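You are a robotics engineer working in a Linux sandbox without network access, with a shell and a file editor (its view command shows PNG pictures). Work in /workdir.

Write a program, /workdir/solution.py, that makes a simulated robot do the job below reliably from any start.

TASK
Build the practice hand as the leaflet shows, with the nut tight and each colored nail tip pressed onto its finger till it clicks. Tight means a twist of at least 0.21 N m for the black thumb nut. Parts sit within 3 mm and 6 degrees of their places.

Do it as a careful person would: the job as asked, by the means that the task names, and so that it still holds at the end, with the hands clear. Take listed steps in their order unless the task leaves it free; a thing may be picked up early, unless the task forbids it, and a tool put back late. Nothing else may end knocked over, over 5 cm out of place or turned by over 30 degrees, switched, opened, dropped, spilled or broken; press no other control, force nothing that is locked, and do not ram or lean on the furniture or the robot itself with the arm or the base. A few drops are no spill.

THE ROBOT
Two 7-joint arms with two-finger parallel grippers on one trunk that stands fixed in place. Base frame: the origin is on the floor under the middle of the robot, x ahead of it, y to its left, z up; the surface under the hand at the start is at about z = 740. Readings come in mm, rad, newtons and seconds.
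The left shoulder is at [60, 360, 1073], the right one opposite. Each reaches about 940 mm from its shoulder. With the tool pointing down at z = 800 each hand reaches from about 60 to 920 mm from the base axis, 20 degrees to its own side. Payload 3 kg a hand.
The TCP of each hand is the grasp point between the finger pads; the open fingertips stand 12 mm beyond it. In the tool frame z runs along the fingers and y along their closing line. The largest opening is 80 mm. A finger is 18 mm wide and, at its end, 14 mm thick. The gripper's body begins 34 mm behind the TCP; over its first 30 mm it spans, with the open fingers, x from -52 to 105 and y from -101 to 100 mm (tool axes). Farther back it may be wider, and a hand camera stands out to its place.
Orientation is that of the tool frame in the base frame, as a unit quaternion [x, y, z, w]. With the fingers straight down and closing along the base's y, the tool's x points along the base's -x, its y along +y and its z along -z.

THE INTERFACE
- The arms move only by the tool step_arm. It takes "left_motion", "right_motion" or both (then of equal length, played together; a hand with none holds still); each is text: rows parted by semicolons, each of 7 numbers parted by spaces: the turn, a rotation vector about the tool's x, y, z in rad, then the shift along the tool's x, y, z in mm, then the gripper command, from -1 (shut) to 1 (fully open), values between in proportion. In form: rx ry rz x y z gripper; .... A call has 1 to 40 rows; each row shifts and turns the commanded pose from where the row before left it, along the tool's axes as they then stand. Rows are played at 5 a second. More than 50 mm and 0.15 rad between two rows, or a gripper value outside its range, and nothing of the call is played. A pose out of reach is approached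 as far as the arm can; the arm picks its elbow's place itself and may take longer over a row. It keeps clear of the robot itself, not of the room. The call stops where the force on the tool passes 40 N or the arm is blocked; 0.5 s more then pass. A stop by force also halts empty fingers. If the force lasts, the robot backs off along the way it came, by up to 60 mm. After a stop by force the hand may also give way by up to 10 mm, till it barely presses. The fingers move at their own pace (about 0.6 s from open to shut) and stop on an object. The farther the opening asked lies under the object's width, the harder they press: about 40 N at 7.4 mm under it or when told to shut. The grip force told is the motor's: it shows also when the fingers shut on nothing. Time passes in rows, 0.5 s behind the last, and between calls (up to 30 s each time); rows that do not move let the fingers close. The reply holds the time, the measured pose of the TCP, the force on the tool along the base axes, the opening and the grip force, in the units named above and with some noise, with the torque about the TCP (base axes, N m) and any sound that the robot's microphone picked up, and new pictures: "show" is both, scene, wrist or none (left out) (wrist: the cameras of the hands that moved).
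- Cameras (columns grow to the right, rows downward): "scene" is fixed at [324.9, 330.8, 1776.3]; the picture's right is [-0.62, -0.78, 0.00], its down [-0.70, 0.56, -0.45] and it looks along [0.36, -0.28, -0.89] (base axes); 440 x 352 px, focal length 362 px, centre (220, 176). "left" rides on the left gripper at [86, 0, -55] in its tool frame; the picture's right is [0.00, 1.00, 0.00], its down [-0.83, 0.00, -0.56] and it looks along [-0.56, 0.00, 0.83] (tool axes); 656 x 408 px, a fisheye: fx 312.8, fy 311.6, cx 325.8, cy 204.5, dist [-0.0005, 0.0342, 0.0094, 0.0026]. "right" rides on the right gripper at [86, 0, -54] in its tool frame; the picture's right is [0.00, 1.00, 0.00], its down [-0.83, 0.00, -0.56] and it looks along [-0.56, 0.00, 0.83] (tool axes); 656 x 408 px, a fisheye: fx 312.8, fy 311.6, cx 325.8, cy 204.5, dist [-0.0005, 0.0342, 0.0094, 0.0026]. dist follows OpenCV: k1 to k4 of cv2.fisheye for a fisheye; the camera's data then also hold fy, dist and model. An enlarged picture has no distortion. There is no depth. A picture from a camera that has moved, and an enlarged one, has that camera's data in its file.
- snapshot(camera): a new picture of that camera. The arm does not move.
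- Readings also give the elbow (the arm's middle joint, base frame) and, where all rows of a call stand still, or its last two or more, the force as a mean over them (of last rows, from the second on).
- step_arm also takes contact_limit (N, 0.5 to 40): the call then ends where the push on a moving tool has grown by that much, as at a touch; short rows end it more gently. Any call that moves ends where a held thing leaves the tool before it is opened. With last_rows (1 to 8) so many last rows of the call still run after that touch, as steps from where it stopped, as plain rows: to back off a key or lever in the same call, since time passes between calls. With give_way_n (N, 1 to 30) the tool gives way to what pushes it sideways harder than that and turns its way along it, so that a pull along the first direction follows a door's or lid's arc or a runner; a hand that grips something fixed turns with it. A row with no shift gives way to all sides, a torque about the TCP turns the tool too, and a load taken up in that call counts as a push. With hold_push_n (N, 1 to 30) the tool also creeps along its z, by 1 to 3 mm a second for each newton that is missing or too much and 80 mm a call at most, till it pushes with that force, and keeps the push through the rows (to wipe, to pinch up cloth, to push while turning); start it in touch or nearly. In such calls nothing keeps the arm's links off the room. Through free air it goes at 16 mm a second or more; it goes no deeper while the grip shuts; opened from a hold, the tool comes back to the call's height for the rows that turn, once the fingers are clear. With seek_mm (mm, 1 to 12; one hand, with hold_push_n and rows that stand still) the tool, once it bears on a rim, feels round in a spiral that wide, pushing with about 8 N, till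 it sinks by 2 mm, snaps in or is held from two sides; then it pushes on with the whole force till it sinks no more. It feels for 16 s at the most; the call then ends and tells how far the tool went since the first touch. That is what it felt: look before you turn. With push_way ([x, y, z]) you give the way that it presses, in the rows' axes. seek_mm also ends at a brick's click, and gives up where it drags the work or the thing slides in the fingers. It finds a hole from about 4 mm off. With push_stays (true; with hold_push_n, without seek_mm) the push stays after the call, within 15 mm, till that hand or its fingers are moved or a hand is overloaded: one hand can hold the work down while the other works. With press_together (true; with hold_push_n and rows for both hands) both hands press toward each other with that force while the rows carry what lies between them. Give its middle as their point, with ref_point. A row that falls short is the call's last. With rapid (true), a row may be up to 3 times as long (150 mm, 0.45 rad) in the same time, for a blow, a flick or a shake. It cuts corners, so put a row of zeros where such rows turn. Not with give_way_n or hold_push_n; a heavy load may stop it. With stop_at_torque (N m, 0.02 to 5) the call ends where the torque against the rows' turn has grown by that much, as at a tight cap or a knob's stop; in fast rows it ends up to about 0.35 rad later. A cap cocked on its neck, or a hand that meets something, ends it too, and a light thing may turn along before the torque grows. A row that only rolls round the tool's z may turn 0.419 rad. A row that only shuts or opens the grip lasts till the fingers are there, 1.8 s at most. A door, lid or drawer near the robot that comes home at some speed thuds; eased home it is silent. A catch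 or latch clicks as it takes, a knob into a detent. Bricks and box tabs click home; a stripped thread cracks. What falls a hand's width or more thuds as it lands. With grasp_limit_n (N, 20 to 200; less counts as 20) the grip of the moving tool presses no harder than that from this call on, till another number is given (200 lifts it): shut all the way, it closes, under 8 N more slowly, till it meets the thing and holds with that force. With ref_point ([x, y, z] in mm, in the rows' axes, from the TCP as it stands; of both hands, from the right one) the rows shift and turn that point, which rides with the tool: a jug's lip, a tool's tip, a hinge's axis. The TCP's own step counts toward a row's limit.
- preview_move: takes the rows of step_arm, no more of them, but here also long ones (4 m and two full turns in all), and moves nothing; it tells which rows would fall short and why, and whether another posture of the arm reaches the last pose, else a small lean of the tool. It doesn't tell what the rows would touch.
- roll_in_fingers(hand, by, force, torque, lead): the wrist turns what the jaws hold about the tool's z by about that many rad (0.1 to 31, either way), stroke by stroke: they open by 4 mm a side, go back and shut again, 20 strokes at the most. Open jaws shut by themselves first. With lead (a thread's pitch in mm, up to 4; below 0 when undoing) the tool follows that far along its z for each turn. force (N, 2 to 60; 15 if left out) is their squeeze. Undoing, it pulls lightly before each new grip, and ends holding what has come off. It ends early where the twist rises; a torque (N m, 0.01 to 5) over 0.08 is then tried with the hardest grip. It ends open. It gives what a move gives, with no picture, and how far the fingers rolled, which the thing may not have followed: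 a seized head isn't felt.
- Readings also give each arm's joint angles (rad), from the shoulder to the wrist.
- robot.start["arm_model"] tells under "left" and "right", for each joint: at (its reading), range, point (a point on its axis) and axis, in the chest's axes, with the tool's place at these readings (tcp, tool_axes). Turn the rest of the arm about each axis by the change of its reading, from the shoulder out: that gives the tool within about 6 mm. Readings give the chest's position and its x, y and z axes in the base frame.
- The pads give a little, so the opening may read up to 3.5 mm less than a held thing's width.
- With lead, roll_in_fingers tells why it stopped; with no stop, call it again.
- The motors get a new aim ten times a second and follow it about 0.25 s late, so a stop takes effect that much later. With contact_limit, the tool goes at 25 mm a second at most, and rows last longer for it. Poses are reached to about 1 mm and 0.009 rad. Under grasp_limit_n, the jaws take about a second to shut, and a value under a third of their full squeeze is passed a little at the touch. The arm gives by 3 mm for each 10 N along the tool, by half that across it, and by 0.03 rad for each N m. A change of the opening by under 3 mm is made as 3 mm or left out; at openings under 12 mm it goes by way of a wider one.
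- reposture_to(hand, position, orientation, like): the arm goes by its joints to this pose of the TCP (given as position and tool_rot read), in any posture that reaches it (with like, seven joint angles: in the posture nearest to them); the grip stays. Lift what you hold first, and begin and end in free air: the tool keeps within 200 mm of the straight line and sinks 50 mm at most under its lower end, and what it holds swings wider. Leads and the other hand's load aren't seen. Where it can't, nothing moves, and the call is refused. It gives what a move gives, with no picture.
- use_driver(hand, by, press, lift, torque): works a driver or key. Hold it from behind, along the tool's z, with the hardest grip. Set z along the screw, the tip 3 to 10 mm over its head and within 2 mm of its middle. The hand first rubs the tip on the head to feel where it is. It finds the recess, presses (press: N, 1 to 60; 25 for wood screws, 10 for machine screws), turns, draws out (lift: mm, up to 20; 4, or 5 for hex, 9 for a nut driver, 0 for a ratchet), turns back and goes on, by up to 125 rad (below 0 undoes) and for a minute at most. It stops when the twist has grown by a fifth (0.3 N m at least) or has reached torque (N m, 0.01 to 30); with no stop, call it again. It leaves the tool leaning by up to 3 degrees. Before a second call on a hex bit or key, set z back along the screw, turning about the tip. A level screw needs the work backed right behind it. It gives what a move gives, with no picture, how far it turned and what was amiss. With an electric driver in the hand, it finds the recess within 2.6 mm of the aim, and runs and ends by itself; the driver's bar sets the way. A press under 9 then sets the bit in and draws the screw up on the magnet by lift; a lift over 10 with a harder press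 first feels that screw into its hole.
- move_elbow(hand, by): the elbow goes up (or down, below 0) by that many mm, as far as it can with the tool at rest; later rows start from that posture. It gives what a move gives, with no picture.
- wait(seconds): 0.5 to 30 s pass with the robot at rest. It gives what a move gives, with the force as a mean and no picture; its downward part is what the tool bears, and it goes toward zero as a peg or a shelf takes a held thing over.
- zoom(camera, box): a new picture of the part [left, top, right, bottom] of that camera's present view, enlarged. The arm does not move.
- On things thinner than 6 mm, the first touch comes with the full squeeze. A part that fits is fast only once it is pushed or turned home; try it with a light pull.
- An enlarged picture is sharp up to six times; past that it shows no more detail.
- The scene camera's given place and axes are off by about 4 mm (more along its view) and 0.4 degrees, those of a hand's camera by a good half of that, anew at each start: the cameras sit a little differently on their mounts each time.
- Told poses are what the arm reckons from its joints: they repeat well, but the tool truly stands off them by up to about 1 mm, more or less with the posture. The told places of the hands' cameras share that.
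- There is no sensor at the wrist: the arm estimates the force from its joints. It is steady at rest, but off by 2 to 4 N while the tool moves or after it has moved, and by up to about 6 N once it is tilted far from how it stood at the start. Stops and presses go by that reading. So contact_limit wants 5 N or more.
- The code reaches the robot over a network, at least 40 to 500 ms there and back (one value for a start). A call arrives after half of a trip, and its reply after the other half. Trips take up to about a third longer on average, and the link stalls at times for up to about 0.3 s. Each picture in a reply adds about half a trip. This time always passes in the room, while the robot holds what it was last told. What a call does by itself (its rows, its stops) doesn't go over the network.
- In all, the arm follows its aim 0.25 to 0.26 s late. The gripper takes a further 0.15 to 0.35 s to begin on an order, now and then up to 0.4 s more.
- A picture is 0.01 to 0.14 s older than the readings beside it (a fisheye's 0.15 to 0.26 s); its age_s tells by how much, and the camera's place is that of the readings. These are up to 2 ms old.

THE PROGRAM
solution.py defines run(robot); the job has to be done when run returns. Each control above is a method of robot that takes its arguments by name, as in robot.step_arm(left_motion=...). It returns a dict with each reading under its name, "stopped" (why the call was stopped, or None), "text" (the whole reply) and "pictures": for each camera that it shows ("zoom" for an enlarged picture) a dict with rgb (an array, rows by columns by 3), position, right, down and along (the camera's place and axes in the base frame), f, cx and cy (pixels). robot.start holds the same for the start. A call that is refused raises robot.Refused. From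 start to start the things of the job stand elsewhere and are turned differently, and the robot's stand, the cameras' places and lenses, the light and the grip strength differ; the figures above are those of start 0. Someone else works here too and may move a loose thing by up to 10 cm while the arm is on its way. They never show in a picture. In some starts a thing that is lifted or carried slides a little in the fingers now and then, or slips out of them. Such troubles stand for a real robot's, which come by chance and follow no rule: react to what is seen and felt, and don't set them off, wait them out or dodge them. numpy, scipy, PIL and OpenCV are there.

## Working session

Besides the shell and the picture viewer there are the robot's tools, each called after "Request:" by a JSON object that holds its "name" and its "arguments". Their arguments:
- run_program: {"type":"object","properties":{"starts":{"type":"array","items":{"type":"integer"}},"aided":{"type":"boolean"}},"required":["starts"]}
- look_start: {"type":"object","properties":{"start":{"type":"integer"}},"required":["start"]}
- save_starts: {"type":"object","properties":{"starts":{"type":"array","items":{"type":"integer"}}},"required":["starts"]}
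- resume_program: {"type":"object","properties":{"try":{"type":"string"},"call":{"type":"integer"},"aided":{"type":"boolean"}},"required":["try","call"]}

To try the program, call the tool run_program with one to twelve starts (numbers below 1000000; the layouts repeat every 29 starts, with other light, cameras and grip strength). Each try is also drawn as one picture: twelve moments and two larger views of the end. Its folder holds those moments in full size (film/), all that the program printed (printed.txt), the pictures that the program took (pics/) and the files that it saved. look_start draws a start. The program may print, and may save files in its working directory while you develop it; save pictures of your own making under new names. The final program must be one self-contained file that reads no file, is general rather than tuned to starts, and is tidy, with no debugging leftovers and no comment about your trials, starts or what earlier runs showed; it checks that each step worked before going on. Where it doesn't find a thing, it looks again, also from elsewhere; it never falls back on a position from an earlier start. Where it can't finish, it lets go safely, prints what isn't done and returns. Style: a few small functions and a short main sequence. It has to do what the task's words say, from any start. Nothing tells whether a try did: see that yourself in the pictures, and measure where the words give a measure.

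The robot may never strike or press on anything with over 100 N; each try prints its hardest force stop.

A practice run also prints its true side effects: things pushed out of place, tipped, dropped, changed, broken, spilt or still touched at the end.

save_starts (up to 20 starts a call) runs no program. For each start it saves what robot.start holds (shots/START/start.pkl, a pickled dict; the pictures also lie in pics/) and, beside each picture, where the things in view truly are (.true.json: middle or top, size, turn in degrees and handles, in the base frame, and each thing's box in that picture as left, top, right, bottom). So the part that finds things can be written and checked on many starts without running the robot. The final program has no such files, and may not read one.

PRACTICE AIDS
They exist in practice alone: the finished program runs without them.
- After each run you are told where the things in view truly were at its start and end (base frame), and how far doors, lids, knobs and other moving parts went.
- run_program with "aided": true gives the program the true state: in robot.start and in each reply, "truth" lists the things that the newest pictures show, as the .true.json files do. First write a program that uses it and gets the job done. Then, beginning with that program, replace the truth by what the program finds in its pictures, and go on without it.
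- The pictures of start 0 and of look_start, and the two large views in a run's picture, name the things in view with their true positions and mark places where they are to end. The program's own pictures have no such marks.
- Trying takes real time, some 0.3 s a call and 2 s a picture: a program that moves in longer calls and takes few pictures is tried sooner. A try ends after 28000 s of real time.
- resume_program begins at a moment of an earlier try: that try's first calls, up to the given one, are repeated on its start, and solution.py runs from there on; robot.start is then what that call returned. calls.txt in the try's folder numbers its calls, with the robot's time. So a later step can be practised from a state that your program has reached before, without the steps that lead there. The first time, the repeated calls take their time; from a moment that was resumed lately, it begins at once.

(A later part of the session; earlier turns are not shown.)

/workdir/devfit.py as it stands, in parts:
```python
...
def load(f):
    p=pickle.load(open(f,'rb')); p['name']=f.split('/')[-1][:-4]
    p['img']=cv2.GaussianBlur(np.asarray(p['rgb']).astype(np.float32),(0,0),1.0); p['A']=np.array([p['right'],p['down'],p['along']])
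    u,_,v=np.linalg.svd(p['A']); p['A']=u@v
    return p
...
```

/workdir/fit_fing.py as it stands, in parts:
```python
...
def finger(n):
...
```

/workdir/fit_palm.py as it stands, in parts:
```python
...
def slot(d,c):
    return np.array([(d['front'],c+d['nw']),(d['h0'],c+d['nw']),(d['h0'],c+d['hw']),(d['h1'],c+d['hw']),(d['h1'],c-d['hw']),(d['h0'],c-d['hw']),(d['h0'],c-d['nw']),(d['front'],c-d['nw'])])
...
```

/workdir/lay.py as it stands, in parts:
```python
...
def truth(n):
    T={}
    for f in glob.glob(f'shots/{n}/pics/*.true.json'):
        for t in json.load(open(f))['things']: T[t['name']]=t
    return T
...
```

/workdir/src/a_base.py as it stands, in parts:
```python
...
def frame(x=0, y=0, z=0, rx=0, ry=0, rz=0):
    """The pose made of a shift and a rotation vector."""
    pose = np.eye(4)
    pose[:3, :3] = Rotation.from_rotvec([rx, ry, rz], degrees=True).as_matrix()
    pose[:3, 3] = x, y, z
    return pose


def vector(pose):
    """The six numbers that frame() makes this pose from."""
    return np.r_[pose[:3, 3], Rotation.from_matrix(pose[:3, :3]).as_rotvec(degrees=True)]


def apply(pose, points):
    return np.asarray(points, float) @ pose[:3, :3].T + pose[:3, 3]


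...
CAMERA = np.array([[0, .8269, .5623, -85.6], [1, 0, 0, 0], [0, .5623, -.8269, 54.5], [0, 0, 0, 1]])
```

View /workdir/v/m2.png

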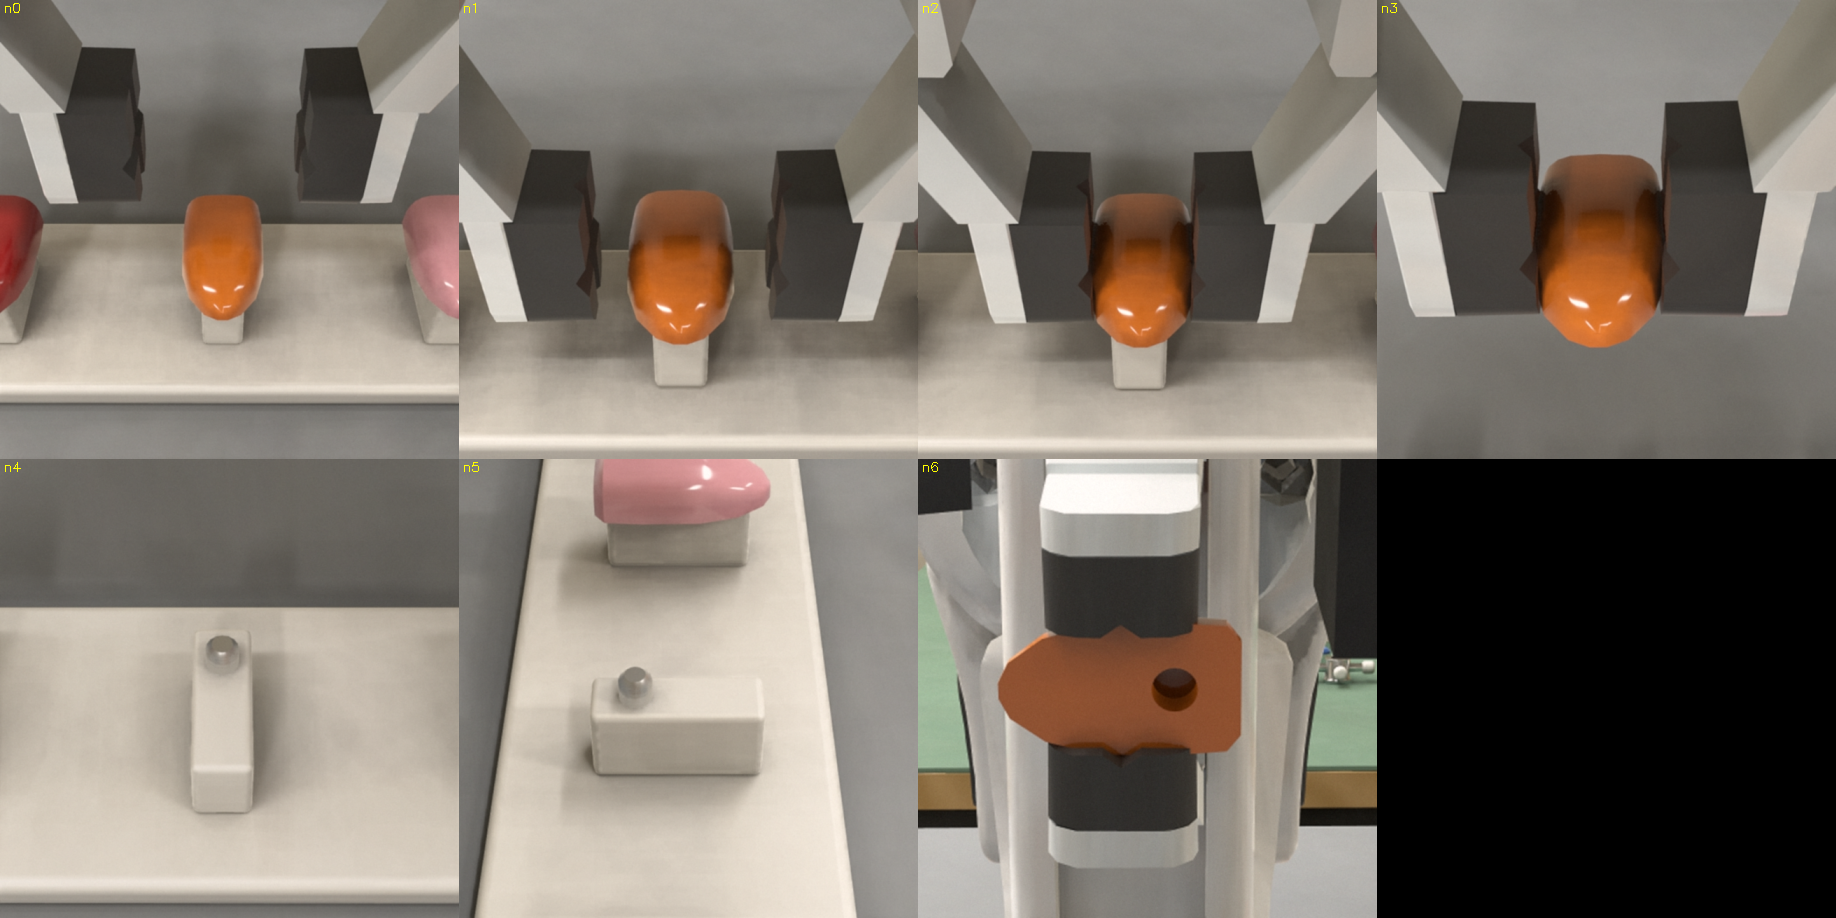

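```bash
cd /workdir && cat > src/b_shapes.py <<'E'


# ---------------------------------------------------------------- shapes (z = 0 is a part's underside)

@dataclass
class Finger:
    colour: str     # of its T and of its slot's floor
    nail: str       # colour of the nail tip that it gets
    slot: tuple     # x, y and direction of its slot's mouth in the palm
    splay: float    # angle between its T and its body
    length: float
    radius: float

    @property
    def peg(self):
        return 3 - self.length


FINGERS = {
    'index': Finger('blue', 'red', (-46, 31.5, 0), -22, 65.7, 8.7),
    'thumb': Finger('white', 'teal', (-6, 43, -90), 32, 51.9, 9.3),
    'little': Finger('black', 'orange', (-46, -31.5, 0), 27, 53.9, 8.0),
    'ring': Finger('yellow', 'purple', (-46, -10.5, 0), 10, 67.7, 8.7),
    'middle': Finger('green', 'pink', (-46, 10.5, 0), -6, 73.9, 8.7),
}
NAILS = {finger.nail: name for name, finger in FINGERS.items()}
PALM_TOP, COVER_TOP, NUT_HEIGHT, STUD_TOP, PAD_TOP, NAIL_BED = 18, 31, 16, 43.5, 4.5, 12.5
STAND_HEIGHT = 21.5


@dataclass
class Shape:
    lines: list = field(default_factory=list)    # polylines along sharp edges
    solids: list = field(default_factory=list)   # convex pieces whose outlines show
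    blocks: list = field(default_factory=list)   # convex pieces that only hide things
    marks: list = field(default_factory=list)    # (colour, points): how it looks from above

    def __post_init__(self):
        self.hulls = [ConvexHull(piece) for piece in self.solids + self.blocks]


def level(xy, z):
    return np.c_[np.array(xy, float), np.full(len(xy), z)]


def circle(x, radius, z, n=32):
    turn = np.linspace(0, 2 * np.pi, n + 1)
    return level(np.c_[x + radius * np.cos(turn), radius * np.sin(turn)], z)


def lathe(x, *profile):
    return np.vstack([circle(x, radius, z) for radius, z in profile])


def box(xs, ys, zs, radius=0):
    """Corners of a box, rounded off if a radius is given."""
    arc = np.radians([0, 30, 60, 90])
    ball = np.array([[np.cos(a) * np.cos(b), np.cos(a) * np.sin(b), np.sin(a)] for a in arc for b in arc])
    corners = zip(product(xs, ys, zs), product((-1, 1), repeat=3))
    return np.unique(np.vstack([corner + radius * (ball - 1) * side for corner, side in corners]), axis=0)


def grid(xs, ys, z, step):
    return level(list(product(*(np.linspace(a, b, int(abs(b - a) / step) + 2) for a, b in (xs, ys)))), z)


def section(x, half_width, middle, half_height, squareness, arc):
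    turn = np.radians(np.arange(0, arc + 1, 15))
    y, z = (np.sign(v) * abs(v) ** squareness for v in (np.cos(turn), np.sin(turn)))
    return np.c_[np.full(len(turn), x), half_width * y, middle + half_height * z]


def tee(start, play):
    """Outline of a finger's T, or with some play of its slot."""
    side = [(start, 4 + play), (9 - play, 4 + play), (9 - play, 7 + play), (18 + play, 7 + play)]
    return side + [(x, -y) for x, y in side[::-1]]


def slot_pose(name):
    x, y, turn = FINGERS[name].slot
    return frame(x, y, rz=turn)


PALM_BODY = np.array([(22, 25.5), (12.5, 41), (9, 43), (-42, 43), (-45, 42.3), (-46, 40), (-46, -40), (-45, -42.3),
                      (-42, -43), (-20, -43), (1, -39.6), (4.5, -38.4), (21.5, -25.5)])
PALM_WRIST = np.array([(22, -25), (50.5, -25), (53.3, -23.7), (54, -21), (54, 21), (53.3, 23.7), (50.5, 25), (22, 25)])


def slab(*profile):
    """The two convex halves of the palm's outline, drawn in by (inset, z)."""
    halves = [PALM_BODY, np.vstack([PALM_WRIST, [(5, 25), (5, -25)]])]
    return [np.vstack([level(xy - inset * (2 * xy - xy.min(0) - xy.max(0)) / np.ptp(xy, axis=0), z)
                       for inset, z in profile]) for xy in halves]


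def slab_marks(z):
    inner = np.vstack([grid((-20, 6), (-30, 16), z, 14), grid((20, 47), (-18, 18), z, 20), [(-22, 36, z), (7, 36, z)]])
    outer = [(30, 37), (45, 37), (30, -37), (45, -37), (66, 12), (66, -12), (-58, 30), (-58, 0), (-58, -30),
             (-30, 55), (0, 55), (-30, -55), (0, -52)]
    return [('skin', inner), ('table', level(outer, z))]


def palm_shape():
    slots = {name: apply(slot_pose(name), level(tee(0, .45), PALM_TOP)) for name in FINGERS}
    order = [slots[name] for name in ('index', 'middle', 'ring', 'little')]
    body, wrist = level(PALM_BODY, PALM_TOP), level(PALM_WRIST, PALM_TOP)
    outline = np.vstack([body[:3], slots['thumb'], body[3:6], *order, body[6:], wrist])
    floors = np.array([apply(slot_pose(name), (13, 0, 13)) for name in FINGERS])
    return Shape(lines=[outline, circle(0, 4.4, PALM_TOP), circle(34, 4, PALM_TOP)],
                 blocks=slab((3, 0), (1, 8), (1, PALM_TOP - 1)), marks=slab_marks(13) + [('not skin', floors)])


def cover_shape():
    top = COVER_TOP - PALM_TOP
    floors = np.array([apply(slot_pose(name), (13, 0, 8)) for name in FINGERS])
    return Shape(lines=[circle(0, 4.4, top), circle(34, 4, top)], marks=slab_marks(8) + [('skin', floors)],
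                 solids=slab((0, 0), (0, 4.5), (1.1, 8), (3.6, 11), (7, top)))


def finger_shape(finger):
    turn, n = frame(rz=-finger.splay), finger.length
    stations = [0, 1.5, 6, .25 * n, .385 * n, .53 * n, n - 21, n - 17, n - 6, n - 2, n]
    widths = [.71, .91, 1, .96, 1.01, .91, .92, .86, .83, .70, .46]
    tops = [12.5, 15.5, 17.7, 16.7, 17.6, 15.9, 15.5, NAIL_BED, NAIL_BED, 11.5, 9.8]
    bottoms = [0] * 10 + [5.7]
    rings = [section(-5 - x, w * finger.radius, (top + low) / 2, (top - low) / 2, .75, 345)
             for x, w, top, low in zip(stations, widths, tops, bottoms)]
    body = [np.vstack(rings[a:b + 1]) for a, b in ((0, 3), (3, 5), (5, 7), (7, 10))]
    peg = lathe(finger.peg, (2.2, NAIL_BED), (2.2, 15.3), (1.5, 16.3))
    beside = np.vstack([grid((-n, -10), (-20, 20), 9, 41), [(-n - 16, 0, 9)]])
    return Shape(lines=[apply(turn, level(tee(1, 0), 13.6))],
                 solids=body + [peg, apply(turn, box((9, 18), (-7, 7), (7.5, 13.6)))],
                 blocks=[apply(turn, box((0, 17), (-4, 4), (7.5, 13.6)))],
                 marks=[('skin', grid((-n + 2, -10), (-3, 3), 9, 10)), ('table', beside),
                        (finger.colour, apply(turn, grid((8, 15), (-2.5, 2.5), 9, 4)))])


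def nail_shape(colour):
    """The origin is the socket's mouth; the pointed end lies toward -x."""
    stations = [(7.4, 5.6, 5), (5.8, 7.5, 7.1), (0, 7.9, 7.7), (-8.8, 7.7, 7.3), (-14.7, 6.1, 5.6), (-18.5, 3.3, 3.5),
                (-19.7, .9, 2.1)]
    return Shape(solids=[np.vstack([section(x, w, 0, top, .64, 180) for x, w, top in stations])],
                 marks=[(colour, grid((-14, 4), (-4, 4), 4, 5)),
                        ('not ' + colour, np.vstack([grid((-15, 3), (-14, 14), 4, 29), [(-28, 0, 4), (15, 0, 4)]]))])


def nut_shape():
    return Shape(lines=[circle(0, 4.35, NUT_HEIGHT), circle(0, 15, NUT_HEIGHT)],
                 solids=[lathe(0, (15, 0), (15.8, 1), (15.8, NUT_HEIGHT - 1), (15, NUT_HEIGHT))],
                 marks=[('black', circle(0, 10, 8, 12)), ('table', circle(0, 28, 8, 12))])


def stand_shape():
    """The origin is the stud's foot on the block; x points to the wrist and y to the thumb."""
    rests = [((-127.7, -71.9), (-71.9, 71.9)), ((-53.8, -14.1), (65.9, 103.9))]
    plate = np.vstack([grid((-60, 50), (-70, -40), 0, 35), grid((5, 50), (45, 98), 0, 35), [(-105, 95, 0)]])
    return Shape(solids=[lathe(0, (3.8, 0), (3.97, STUD_TOP - 1.4), (2.95, STUD_TOP)),
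                         lathe(34, (3.5, 0), (3.5, 26), (2.3, 27.5)), box((-132.5, 62), (-84, 112), (-20, -10), 3),
                         *(box(xs, ys, (-11, 4.6), 3) for xs, ys in rests)],
                 blocks=[box((-26, 46), (-20, 20), (-10, 0))],
                 marks=[('black', grid((-121, -79), (-64, 64), 0, 30)), ('black', grid((-46, -22), (74, 96), 0, 15)),
                        ('white', plate)])


def jaws_shape(opening):
    """The black pads' edges and the white fingers behind them, in the gripper's frame."""
    lines, blocks = [], []
    for side in (1, -1):
        place = frame(y=side * opening / 2) @ np.diag([1, side, 1, 1])
        lines += [apply(place, line) for line in JAW_LINES]
        blocks += [apply(place, box((-8.4, 8.4), (0, 14), (-9.5, 5.3))),
                   apply(place, np.vstack([box((-9, 9), (10.5, 15), (3, 5)), box((-10, 10), (24, 38), (27, 40))]))]
    return Shape(lines=lines, blocks=blocks)


JAW_LINES = [[(-8.85, 9.6, 5.6), (-8.4, 9, -9.9), (-8.4, 1.5, -9.9)], [(8.85, 1, 5.6), (8.85, 8, 5.6), (-8.85, 8.45, 5.6)]]
SHAPES = {'stand': stand_shape(), 'palm': palm_shape(), 'cover': cover_shape(), 'nut': nut_shape(),
          **{name: finger_shape(finger) for name, finger in FINGERS.items()},
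          **{colour: nail_shape(colour) for colour in NAILS}}
E
cat > src/c_fit.py <<'E'


# ---------------------------------------------------------------- fitting shapes to pictures

@dataclass(eq=False)
class Body:
    shape: Shape
    pose: np.ndarray
    doubt: tuple = (0,) * 6   # how far the pose may be off, along and about its own axes
    support: float = 0        # share of its edges that the last fit found in the pictures


class View:
    """A picture from a hand's camera, which sits on the gripper as the body `mount` says."""

    def __init__(self, picture, tcp, mount):
        self.picture, self.mount = picture, mount
        axes = np.column_stack([picture[axis] for axis in ('right', 'down', 'along')])
        self.gripper = frame(*tcp)
        self.gripper[:3, :3] = Rotation.from_matrix(axes @ CAMERA[:3, :3].T).as_matrix()
        self.image = cv2.GaussianBlur(np.asarray(picture['rgb'], np.float32), (0, 0), 1)

    @property
    def camera(self):
        return self.gripper @ self.mount.pose

    def pixels(self, points):
        return project(self.picture, apply(inv(self.camera), points))

    def inside(self, pixels):
        return np.all((pixels > 6) & (pixels < np.array(self.image.shape[1::-1]) - 7), axis=-1)


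def project(lens, points):
    """Pixels of points given in the camera's frame."""
    flat = points[..., :2] / np.maximum(points[..., 2:], 1)
    if lens.get('model') == 'fisheye':
        radius = norm(flat, axis=-1, keepdims=True) + 1e-9
        angle = np.arctan(radius)
        flat = flat / radius * angle * np.polyval([*lens['dist'][::-1], 1], angle ** 2)
    return flat * (lens['f'], lens.get('fy', lens['f'])) + (lens['cx'] - .5, lens['cy'] - .5)


def hidden(points, eye, hull, margin):
    """Which points the convex hull, grown by the margin, hides from the eye."""
    height = points @ hull.equations[:, :3].T + hull.equations[:, 3] - margin
    slope = (eye - points) @ hull.equations[:, :3].T
    crossing = -height / np.where(abs(slope) < 1e-9, 1e-9, slope)
    return np.where(slope < 0, crossing, 0).max(1).clip(0) < np.where(slope >= 0, crossing, 1).min(1).clip(None, 1)


def edges(view, body, bodies):
    """Points along the body's visible edges and the edges' directions, in the body's frame."""
    eye = (inv(body.pose) @ view.camera)[:3, 3]
    pieces = [np.stack([line[:-1], line[1:]], 1) for line in body.shape.lines]
    for hull in body.shape.hulls[:len(body.shape.solids)]:
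        lit = hull.equations @ [*eye, 1] > 0
        face, k = np.nonzero(lit[:, None] & ~lit[hull.neighbors])
        pieces.append(hull.points[np.c_[hull.simplices[face, k - 1], hull.simplices[face, k - 2]]])
    ends = np.vstack(pieces)
    along = ends[:, 1] - ends[:, 0]
    span = norm(along, axis=1) / norm(ends.mean(1) - eye, axis=1) * view.picture['f'] + 1e-9
    marks = np.arange(3, span.sum(), 6)
    k = np.searchsorted(span.cumsum(), marks)
    points = ends[k, 1] - along[k] * ((span.cumsum()[k] - marks) / span[k])[:, None]
    seen = view.inside(view.pixels(apply(body.pose, points)))
    for other in bodies:
        across = inv(other.pose) @ body.pose
        for hull in other.shape.hulls:
            seen[seen] = ~hidden(apply(across, points[seen]), apply(across, eye), hull, -.3 if other is body else .7)
    return points[seen], along[k][seen] / norm(along[k][seen], axis=1, keepdims=True)


def normals(view, body, points, along):
    pixels = view.pixels(apply(body.pose, points))
    way = view.pixels(apply(body.pose, points + .01 * along)) - pixels
    return pixels, way[:, ::-1] * (-1, 1) / (norm(way, axis=1, keepdims=True) + 1e-12)


def sensitivity(view, pose, points):
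    """How the pixels of points given in this pose's frame move with each of the pose's six numbers."""
    still = view.pixels(apply(pose, points))
    return np.stack([view.pixels(apply(pose @ frame(*step), points)) - still for step in np.eye(6) * .01], 2) / .01


def nearest_edges(view, pixels, normal, reach):
    """How far along each normal the picture has an edge; nan where it has none."""
    steps = np.arange(-reach - 2, reach + 3)
    strip = pixels[:, None] + normal[:, None] * steps[:, None]
    sideways = 2 * (normal[:, ::-1] * (-1, 1))[:, None]
    colour = sum(cv2.remap(view.image, (strip + k * sideways).astype(np.float32), None, cv2.INTER_LINEAR,
                           borderMode=cv2.BORDER_REPLICATE) for k in (-1, 0, 1)) / 3
    slope = norm(colour[:, 2:] - colour[:, :-2], axis=2) / 2
    peak = (slope[:, 1:-1] >= slope[:, 2:]) & (slope[:, 1:-1] >= slope[:, :-2])
    merit = np.sqrt(slope[:, 1:-1]) * peak * np.exp(-.5 * (steps[2:-2] / reach) ** 2)
    best = merit.argmax(1)
    a, b, c = (slope[np.arange(len(best)), best + k] for k in range(3))
    offset = best - reach + np.clip(.5 * (a - c) / (a - 2 * b + c - 1e-9), -.5, .5)
    return np.where((merit.max(1) > 0) & (b > 1.2), offset, np.nan)


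def search(view, body, bodies):
    """Moves the body, within its doubt, to where its edges lie best along the picture's."""
    slope = cv2.Sobel(view.image, -1, 1, 0) / 8 + 1j * cv2.Sobel(view.image, -1, 0, 1) / 8
    grain = (slope ** 2).sum(2)
    grain = np.dstack([grain.real, grain.imag]) / (abs(grain)[..., None] + 9)
    dice = np.random.default_rng(0)
    for share in (1, .4, .15):
        points, along = edges(view, body, bodies)
        if len(points) < 10:
            return
        keep = slice(None, None, len(points) // 250 + 1)
        pixels, normal = normals(view, body, points[keep], along[keep])
        tries = dice.normal(size=(4000, 6)) * body.doubt * share
        tries[0] = 0
        moves = np.einsum('pik,tk->tpi', sensitivity(view, body.pose, points[keep]), tries)
        blurred = cv2.GaussianBlur(grain, (0, 0), np.clip(moves.std() / 5, 1.5, 8))
        found = cv2.remap(blurred, (pixels + moves).astype(np.float32), None, cv2.INTER_LINEAR)
        wanted = (normal @ (1, 1j)) ** 2
        merit = found[..., 0] @ wanted.real + found[..., 1] @ wanted.imag
        body.pose = body.pose @ frame(*tries[merit.argmax()])


def match(view, body, bodies, reach):
    """Linear equations for the body's pose and the camera's mount, in mm, with weights and the share that agrees."""
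    points, along = edges(view, body, bodies)
    if len(points) < 10:
        return np.zeros((0, 12)), np.zeros(0), 1
    pixels, normal = normals(view, body, points, along)
    offset = nearest_edges(view, pixels, normal, reach)
    seen = apply(inv(view.camera) @ body.pose, points)
    moves = np.dstack([sensitivity(view, body.pose, points), -sensitivity(view, view.camera, seen)])
    mm = norm(seen, axis=1) / view.picture['f']
    return np.einsum('pi,pik->pk', normal, moves) * mm[:, None], offset * mm, mm.mean()


def fit(scenes, expected):
    """Refines all doubtful bodies in scenes of (view, bodies); expected holds their likely poses."""
    column = {body: slice(6 * k, 6 * k + 6) for k, body in enumerate(expected)}
    doubt = np.concatenate([body.doubt for body in expected]) + 1e-4
    for reach in (8, 5, 3, 3):
        rows, offsets, scales, weights, agree = [], [], [], [], {body: [] for body in expected}
        for view, bodies in scenes:
            for body in bodies:
                if body in expected or view.mount in expected:
                    moves, offset, mm = match(view, body, bodies, reach)
                    found = np.isfinite(offset)
                    rows.append(np.zeros((found.sum(), len(doubt))))
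                    for owner, part in ((body, moves[found, :6]), (view.mount, moves[found, 6:])):
                        if owner in expected:
                            rows[-1][:, column[owner]] = part
                    offsets.append(offset[found])
                    scales.append(np.full(found.sum(), max(reach / 4 * mm, .15)))
                    weights.append(np.full(found.sum(), 1500 / max(len(offset), 60)))
                    agree.get(body, []).extend(abs(offset) < max(1.2 * mm, .3))
        rows, offsets, scales, weights = map(np.concatenate, (rows, offsets, scales, weights))
        pull = np.concatenate([vector(inv(body.pose) @ pose) for body, pose in expected.items()])
        step = np.zeros(len(doubt))
        for _ in range(5):
            trusted = rows.T * (weights / (1 + ((offsets - rows @ step) / scales) ** 2))
            step = np.linalg.solve(trusted @ rows + np.diag(doubt ** -2), trusted @ offsets + pull / doubt ** 2)
        for body in expected:
            body.pose = body.pose @ frame(*step[column[body]])
            body.support = np.mean(agree[body]) if len(agree[body]) >= 20 else 0


def locate(view, bodies):
    """Finds the doubtful ones among the bodies in one picture; the others only hide things."""
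    expected = {body: body.pose for body in bodies if any(body.doubt)}
    for body in expected:
        search(view, body, bodies)
    fit([(view, bodies)], expected)
E
cat > dev.py <<'E'
import glob,pickle,json,time,sys,os
for f in sorted(glob.glob('/workdir/src/[a-w]_*.py')): exec(compile(open(f).read(),f,'exec'))
np.set_printoptions(precision=2,suppress=True,linewidth=200)
def ld(f): return pickle.load(open(f,'rb'))
def mk(f,mount=None):
    p=ld(f); v=View(p,p['pose'][:3,3] if 'pose' in p else p['tcp'],mount or Body(None,CAMERA.copy())); v.name=f; return v
def draw(v,bodies,marks=False):
    im=np.ascontiguousarray(np.asarray(v.picture['rgb'])[:,:,::-1]).copy()
    for b in bodies:
        if not (b.shape.lines or b.shape.solids): continue
        for u in v.pixels(apply(b.pose,edges(v,b,bodies)[0])): cv2.circle(im,(int(u[0]*16),int(u[1]*16)),14,(0,255,0) if any(b.doubt) else (255,255,0),-1,cv2.LINE_AA,4)
    im=im[::-1,::-1].copy(); cv2.putText(im,getattr(v,'name','')[-30:]+' '+' '.join('%.2f'%b.support for b in bodies if any(b.doubt)),(3,14),0,.55,(0,255,255),1); return im
def show(ims,cols=3,f='v/m.png',s=1):
    H=max(i.shape[0] for i in ims);W=max(i.shape[1] for i in ims)
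    M=np.zeros((H*((len(ims)+cols-1)//cols),W*cols,3),np.uint8)
    for k,i in enumerate(ims): M[k//cols*H:k//cols*H+i.shape[0],k%cols*W:k%cols*W+i.shape[1]]=i
    cv2.imwrite(f,cv2.resize(M,None,fx=s,fy=s,interpolation=cv2.INTER_AREA))
E
cat > t1.py <<'E'
from dev import *
ims=[];out=[]
for d in sorted(glob.glob('runs/008_start*')):
  for s in ('left','right'):
    v=mk(d+'/jawz_%s.pkl'%s); t=time.time()
    b=Body(jaws_shape(v.picture['width']),v.gripper.copy(),(3,3,3,.1,.1,.1)); locate(v,[b]); e=vector(inv(v.gripper)@b.pose); out.append(e)
    print(d,s,e,round(b.support,2),round(time.time()-t,2),v.picture['f'],v.image.shape); ims.append(draw(v,[b]))
print(np.mean(out,0),np.std(out,0))
show(ims[:9],3)
E
python3 t1.py
```

```text
runs/008_start1 left [ 0.59 -1.14 -1.16 -0.02  0.    0.02] 0.92 0.07 449.8 (656, 656, 3)
runs/008_start1 right [ 2.92  0.2  -0.94 -0.1   0.01  0.06] 0.83 0.05 449.8 (656, 656, 3)
runs/008_start10 left [-0.93 -1.7  -0.02 -0.15  0.    0.12] 0.91 0.05 449.8 (656, 656, 3)
runs/008_start10 right [-2.81 -0.59  4.29  0.1   0.   -0.07] 0.9 0.05 449.8 (656, 656, 3)
runs/008_start13 left [-5.11 -0.8   2.15  0.06  0.01 -0.04] 0.85 0.05 449.8 (656, 656, 3)
runs/008_start13 right [ 0.5  -0.15 -1.11 -0.15  0.01  0.09] 0.86 0.05 449.8 (656, 656, 3)
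runs/008_start15 left [ 0.07 -0.85 -0.09 -0.06  0.01  0.05] 0.89 0.05 449.8 (656, 656, 3)
runs/008_start15 right [-0.77  0.23  0.98  0.07  0.   -0.05] 0.89 0.05 449.8 (656, 656, 3)
runs/008_start18 left [-1.72  0.52  2.73 -0.04  0.01  0.03] 0.93 0.05 449.8 (656, 656, 3)
runs/008_start18 right [-1.4  -0.16  2.13 -0.09  0.01  0.06] 0.92 0.05 449.8 (656, 656, 3)
runs/008_start3 left [ 1.92  1.06 -2.37  0.    0.01 -0.  ] 0.95 0.05 449.8 (656, 656, 3)
runs/008_start3 right [-1.56  0.9  -2.19 -0.03 -0.    0.01] 0.92 0.05 449.8 (656, 656, 3)
runs/008_start5 left [-4.97  1.8   2.05  0.03  0.01 -0.01] 0.91 0.05 449.8 (656, 656, 3)
runs/008_start5 right [-0.37  2.22  0.64 -0.11  0.01  0.08] 0.85 0.05 449.8 (656, 656, 3)
runs/008_start6 left [-2.04  1.    2.64  0.04  0.   -0.02] 0.9 0.05 449.8 (656, 656, 3)
runs/008_start6 right [ 3.18  1.3  -2.08 -0.    0.01 -0.01] 0.87 0.05 449.8 (656, 656, 3)
runs/008_start7 left [ 0.62 -3.23  2.4  -0.03  0.    0.02] 0.92 0.05 449.8 (656, 656, 3)
runs/008_start7 right [ 1.21  1.06  0.12 -0.03  0.01  0.02] 0.91 0.05 449.8 (656, 656, 3)
runs/008_start9 left [-3.35  0.87  1.36 -0.17 -0.    0.12] 0.94 0.05 449.8 (656, 656, 3)
runs/008_start9 right [-0.35 -0.46  2.82 -0.08  0.    0.07] 0.92 0.05 449.8 (656, 656, 3)
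[-0.72  0.1   0.72 -0.04  0.01  0.03] [2.21 1.25 1.88 0.07 0.   0.05]
```

View /workdir/v/m.png

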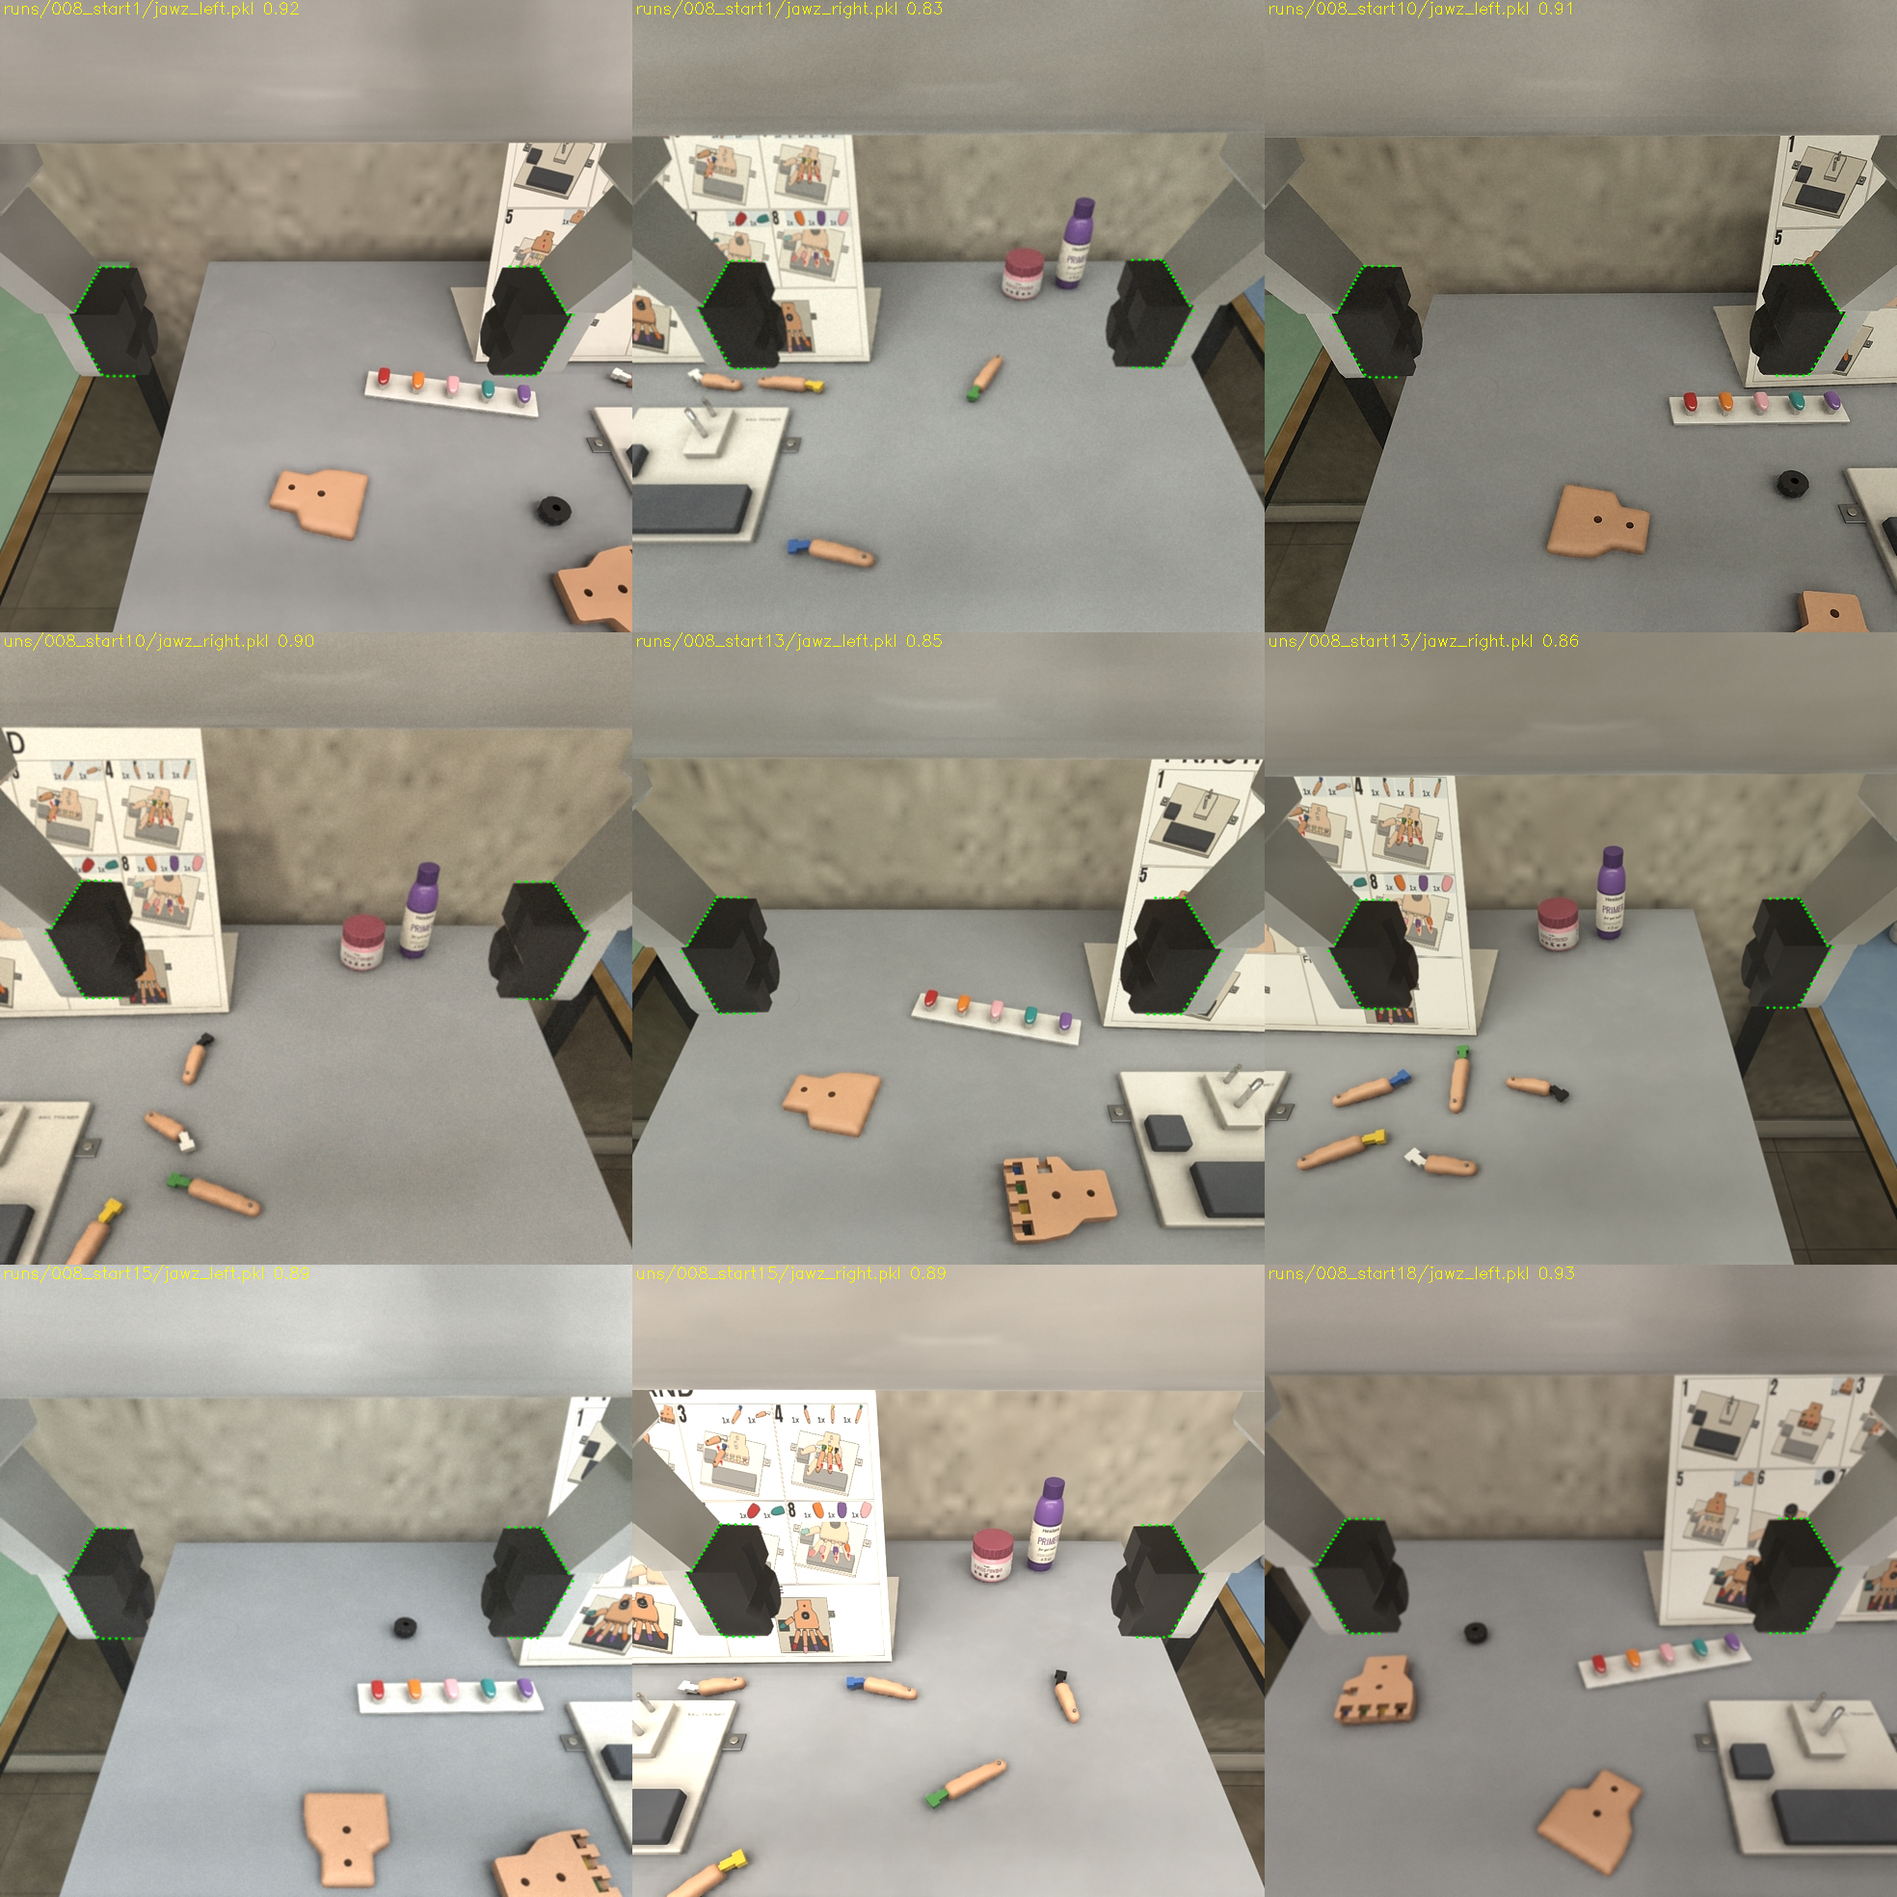

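```bash
cd /workdir && cat >> dev.py <<'E'
TN={'palm':'practice hand palm','cover':'practice hand cover','nut':'black thumb nut','thumb':'practice thumb',**{k:'practice %s finger'%k for k in('index','middle','ring','little')},**{c:c+' nail tip' for c in NAILS}}
def true_pose(T,n):
    t=T[TN[n]]; c=t['centre']; yaw=t['yaw']+90; s=SHAPES[n]; V=np.vstack(s.solids+s.blocks); m=(V.min(0)+V.max(0))/2
    return frame(c[0],c[1],758 if n in NAILS else 740,rz=yaw)@frame(-m[0],-m[1])
def jawmount(d,s):
    v=mk(d+'/jawz_%s.pkl'%s); b=Body(jaws_shape(v.picture['width']),v.gripper.copy(),(3,3,3,.01,.01,.01)); locate(v,[b]); return Body(None,inv(b.pose)@v.gripper@CAMERA)
E
cat > t2.py <<'E'
from dev import *
from collections import defaultdict
col=defaultdict(list); ims=[]; errs=defaultdict(list); POS={}
for d in sorted(glob.glob('runs/008_start*')):
    T=ld(d+'/truth.pkl'); M={s:jawmount(d,s) for s in('left','right')}
    for n in TN:
        f=d+'/near_%s.pkl'%(n if n not in NAILS else 'holder')
        if not os.path.exists(f) or TN[n] not in T: continue
        v=mk(f,M[ld(f)['side']]); P=true_pose(T,n); b=Body(SHAPES[n],P,(1.5,1.5,.7,.05,.05,2)); locate(v,[b,Body(jaws_shape(80),v.gripper)]); errs[n].append(np.r_[vector(inv(P)@b.pose)[[0,1,2,5]],b.support]); POS[d,n]=b.pose
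        for g in (f,d+'/sur0_%s.pkl'%v.picture['side']):
            w=mk(g,v.mount); G=grid((420,860),(-500,600),740,10); u=w.pixels(G); u=u[w.inside(u)].astype(int); ref=np.median(w.image[u[:,1],u[:,0]],0)
            for c,pts in SHAPES[n].marks:
                if c.startswith('not'): continue
                u=w.pixels(apply(b.pose,pts)); u=u[w.inside(u)].round().astype(int)
                if len(u):
                    L=np.log(np.median(w.image[u[:,1],u[:,0]],0)/ref); col[c+(':nut' if n=='nut' else ''),g==f].append([L.mean(),L[0]-L[1],L[2]-L[1]])
for n,e in errs.items(): print(n,np.mean(e,0),np.std(e,0),np.min(e,0)[-1])
for k in sorted(col): e=np.array(col[k]); print(k,len(e),np.median(e,0),e.min(0),e.max(0))
pickle.dump(POS,open('pos8.pkl','wb'))
E
python3 t2.py
```

```text
palm [ 0.2  -0.04  0.3   0.15  1.  ] [0.51 0.62 0.22 0.27 0.  ] 0.9943820224719101
cover [ 0.77 -0.41 -1.68 -0.11  0.93] [1.23 1.18 1.29 0.46 0.03] 0.8727272727272727
nut [-0.18  0.06 -1.05  0.14  0.74] [1.33 0.91 0.45 1.32 0.02] 0.7101449275362319
thumb [-0.58 -0.36 -0.87  0.22  0.62] [0.55 0.92 0.98 0.45 0.09] 0.4411764705882353
index [-0.42 -0.24 -0.93  0.19  0.78] [0.54 0.73 0.78 0.4  0.12] 0.5980392156862745
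middle [-0.   -0.42 -1.04  0.05  0.7 ] [0.69 0.5  0.66 0.37 0.1 ] 0.5714285714285714
ring [-0.31  0.55 -0.83  0.08  0.72] [0.56 0.7  0.75 0.25 0.08] 0.5631067961165048
little [-0.02  0.05 -1.33  0.07  0.75] [0.84 0.86 0.57 0.37 0.12] 0.5684210526315789
red [-0.08 -0.02 -0.68 -0.24  0.94] [0.58 0.95 0.41 0.6  0.09] 0.7727272727272727
teal [ 0.39 -0.46 -0.84  0.07  0.99] [0.47 1.   0.21 0.41 0.04] 0.8695652173913043
orange [ 0.16  0.13 -0.61  0.5   0.98] [0.57 0.84 0.31 0.46 0.03] 0.9130434782608695
purple [ 0.   -0.26 -0.2   0.47  0.95] [0.47 0.95 0.53 0.79 0.05] 0.8571428571428571
pink [ 1.78  0.07 -0.11 -0.27  0.75] [0.5  1.   0.71 3.45 0.1 ] 0.64
('black', False) 10 [-1.16  0.04 -0.03] [-1.28  0.02 -0.05] [-0.81  0.05 -0.01]
('black', True) 10 [-1.2   0.04 -0.05] [-1.4   0.03 -0.08] [-1.12  0.07 -0.04]
('black:nut', False) 10 [-1.33  0.04 -0.03] [-1.6   0.01 -0.07] [-0.71  0.07 -0.01]
('black:nut', True) 10 [-1.23  0.04 -0.05] [-1.4   0.03 -0.09] [-1.16  0.05 -0.01]
('blue', False) 10 [-0.37 -0.32  0.42] [-0.55 -0.39  0.31] [-0.07 -0.2   0.46]
('blue', True) 10 [-0.41 -0.39  0.46] [-0.67 -0.41  0.44] [-0.33 -0.35  0.47]
('green', False) 10 [-0.49 -0.49 -0.55] [-0.56 -0.51 -0.59] [-0.25 -0.37 -0.39]
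('green', True) 10 [-0.48 -0.53 -0.61] [-0.55 -0.54 -0.65] [-0.43 -0.51 -0.59]
('orange', False) 10 [-0.16  0.49 -0.57] [-0.21  0.43 -0.75] [-0.12  0.57 -0.47]
('orange', True) 10 [-0.32  0.6  -0.93] [-0.54  0.57 -1.01] [-0.3   0.63 -0.88]
('pink', False) 10 [0.23 0.27 0.04] [0.19 0.22 0.03] [0.27 0.31 0.05]
('pink', True) 10 [0.19 0.33 0.04] [0.02 0.32 0.02] [0.25 0.34 0.05]
('purple', False) 10 [-0.2   0.24  0.4 ] [-0.24  0.21  0.35] [-0.15  0.27  0.43]
('purple', True) 10 [-0.28  0.31  0.5 ] [-0.33  0.31  0.48] [-0.22  0.33  0.54]
('red', False) 10 [-0.45  0.9  -0.04] [-0.53  0.83 -0.06] [-0.4   1.04 -0.02]
('red', True) 10 [-0.66  1.18 -0.06] [-0.81  1.11 -0.09] [-0.63  1.25 -0.02]
('skin', False) 80 [ 0.05  0.26 -0.22] [-0.09  0.21 -0.27] [ 0.26  0.28 -0.16]
('skin', True) 80 [ 0.06  0.27 -0.24] [-0.23  0.2  -0.29] [ 0.19  0.31 -0.21]
('table', False) 70 [-0.08  0.    0.  ] [-0.29 -0.01 -0.02] [0.07 0.02 0.02]
('table', True) 70 [-0.1  0.   0. ] [-0.33 -0.01 -0.02] [0.02 0.02 0.04]
('table:nut', False) 10 [-0.11 -0.    0.  ] [-0.19 -0.01 -0.  ] [0.   0.01 0.01]
('table:nut', True) 10 [-0.14 -0.    0.  ] [-0.3  -0.02 -0.02] [-0.09  0.01  0.02]
('teal', False) 10 [-0.27 -0.58 -0.02] [-0.35 -0.7  -0.02] [-0.21 -0.44 -0.  ]
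('teal', True) 10 [-0.42 -0.83 -0.02] [-0.49 -0.87 -0.03] [-0.36 -0.78 -0.  ]
('white', False) 10 [ 0.33  0.01 -0.02] [ 0.18 -0.   -0.04] [ 0.44  0.03 -0.  ]
('white', True) 10 [ 0.38  0.03 -0.04] [ 0.24 -0.02 -0.06] [0.41 0.04 0.03]
('yellow', False) 10 [-0.12  0.16 -0.96] [-0.15  0.12 -1.05] [-0.06  0.17 -0.88]
('yellow', True) 10 [-0.12  0.2  -1.15] [-0.31  0.19 -1.18] [-0.02  0.2  -1.07]
```

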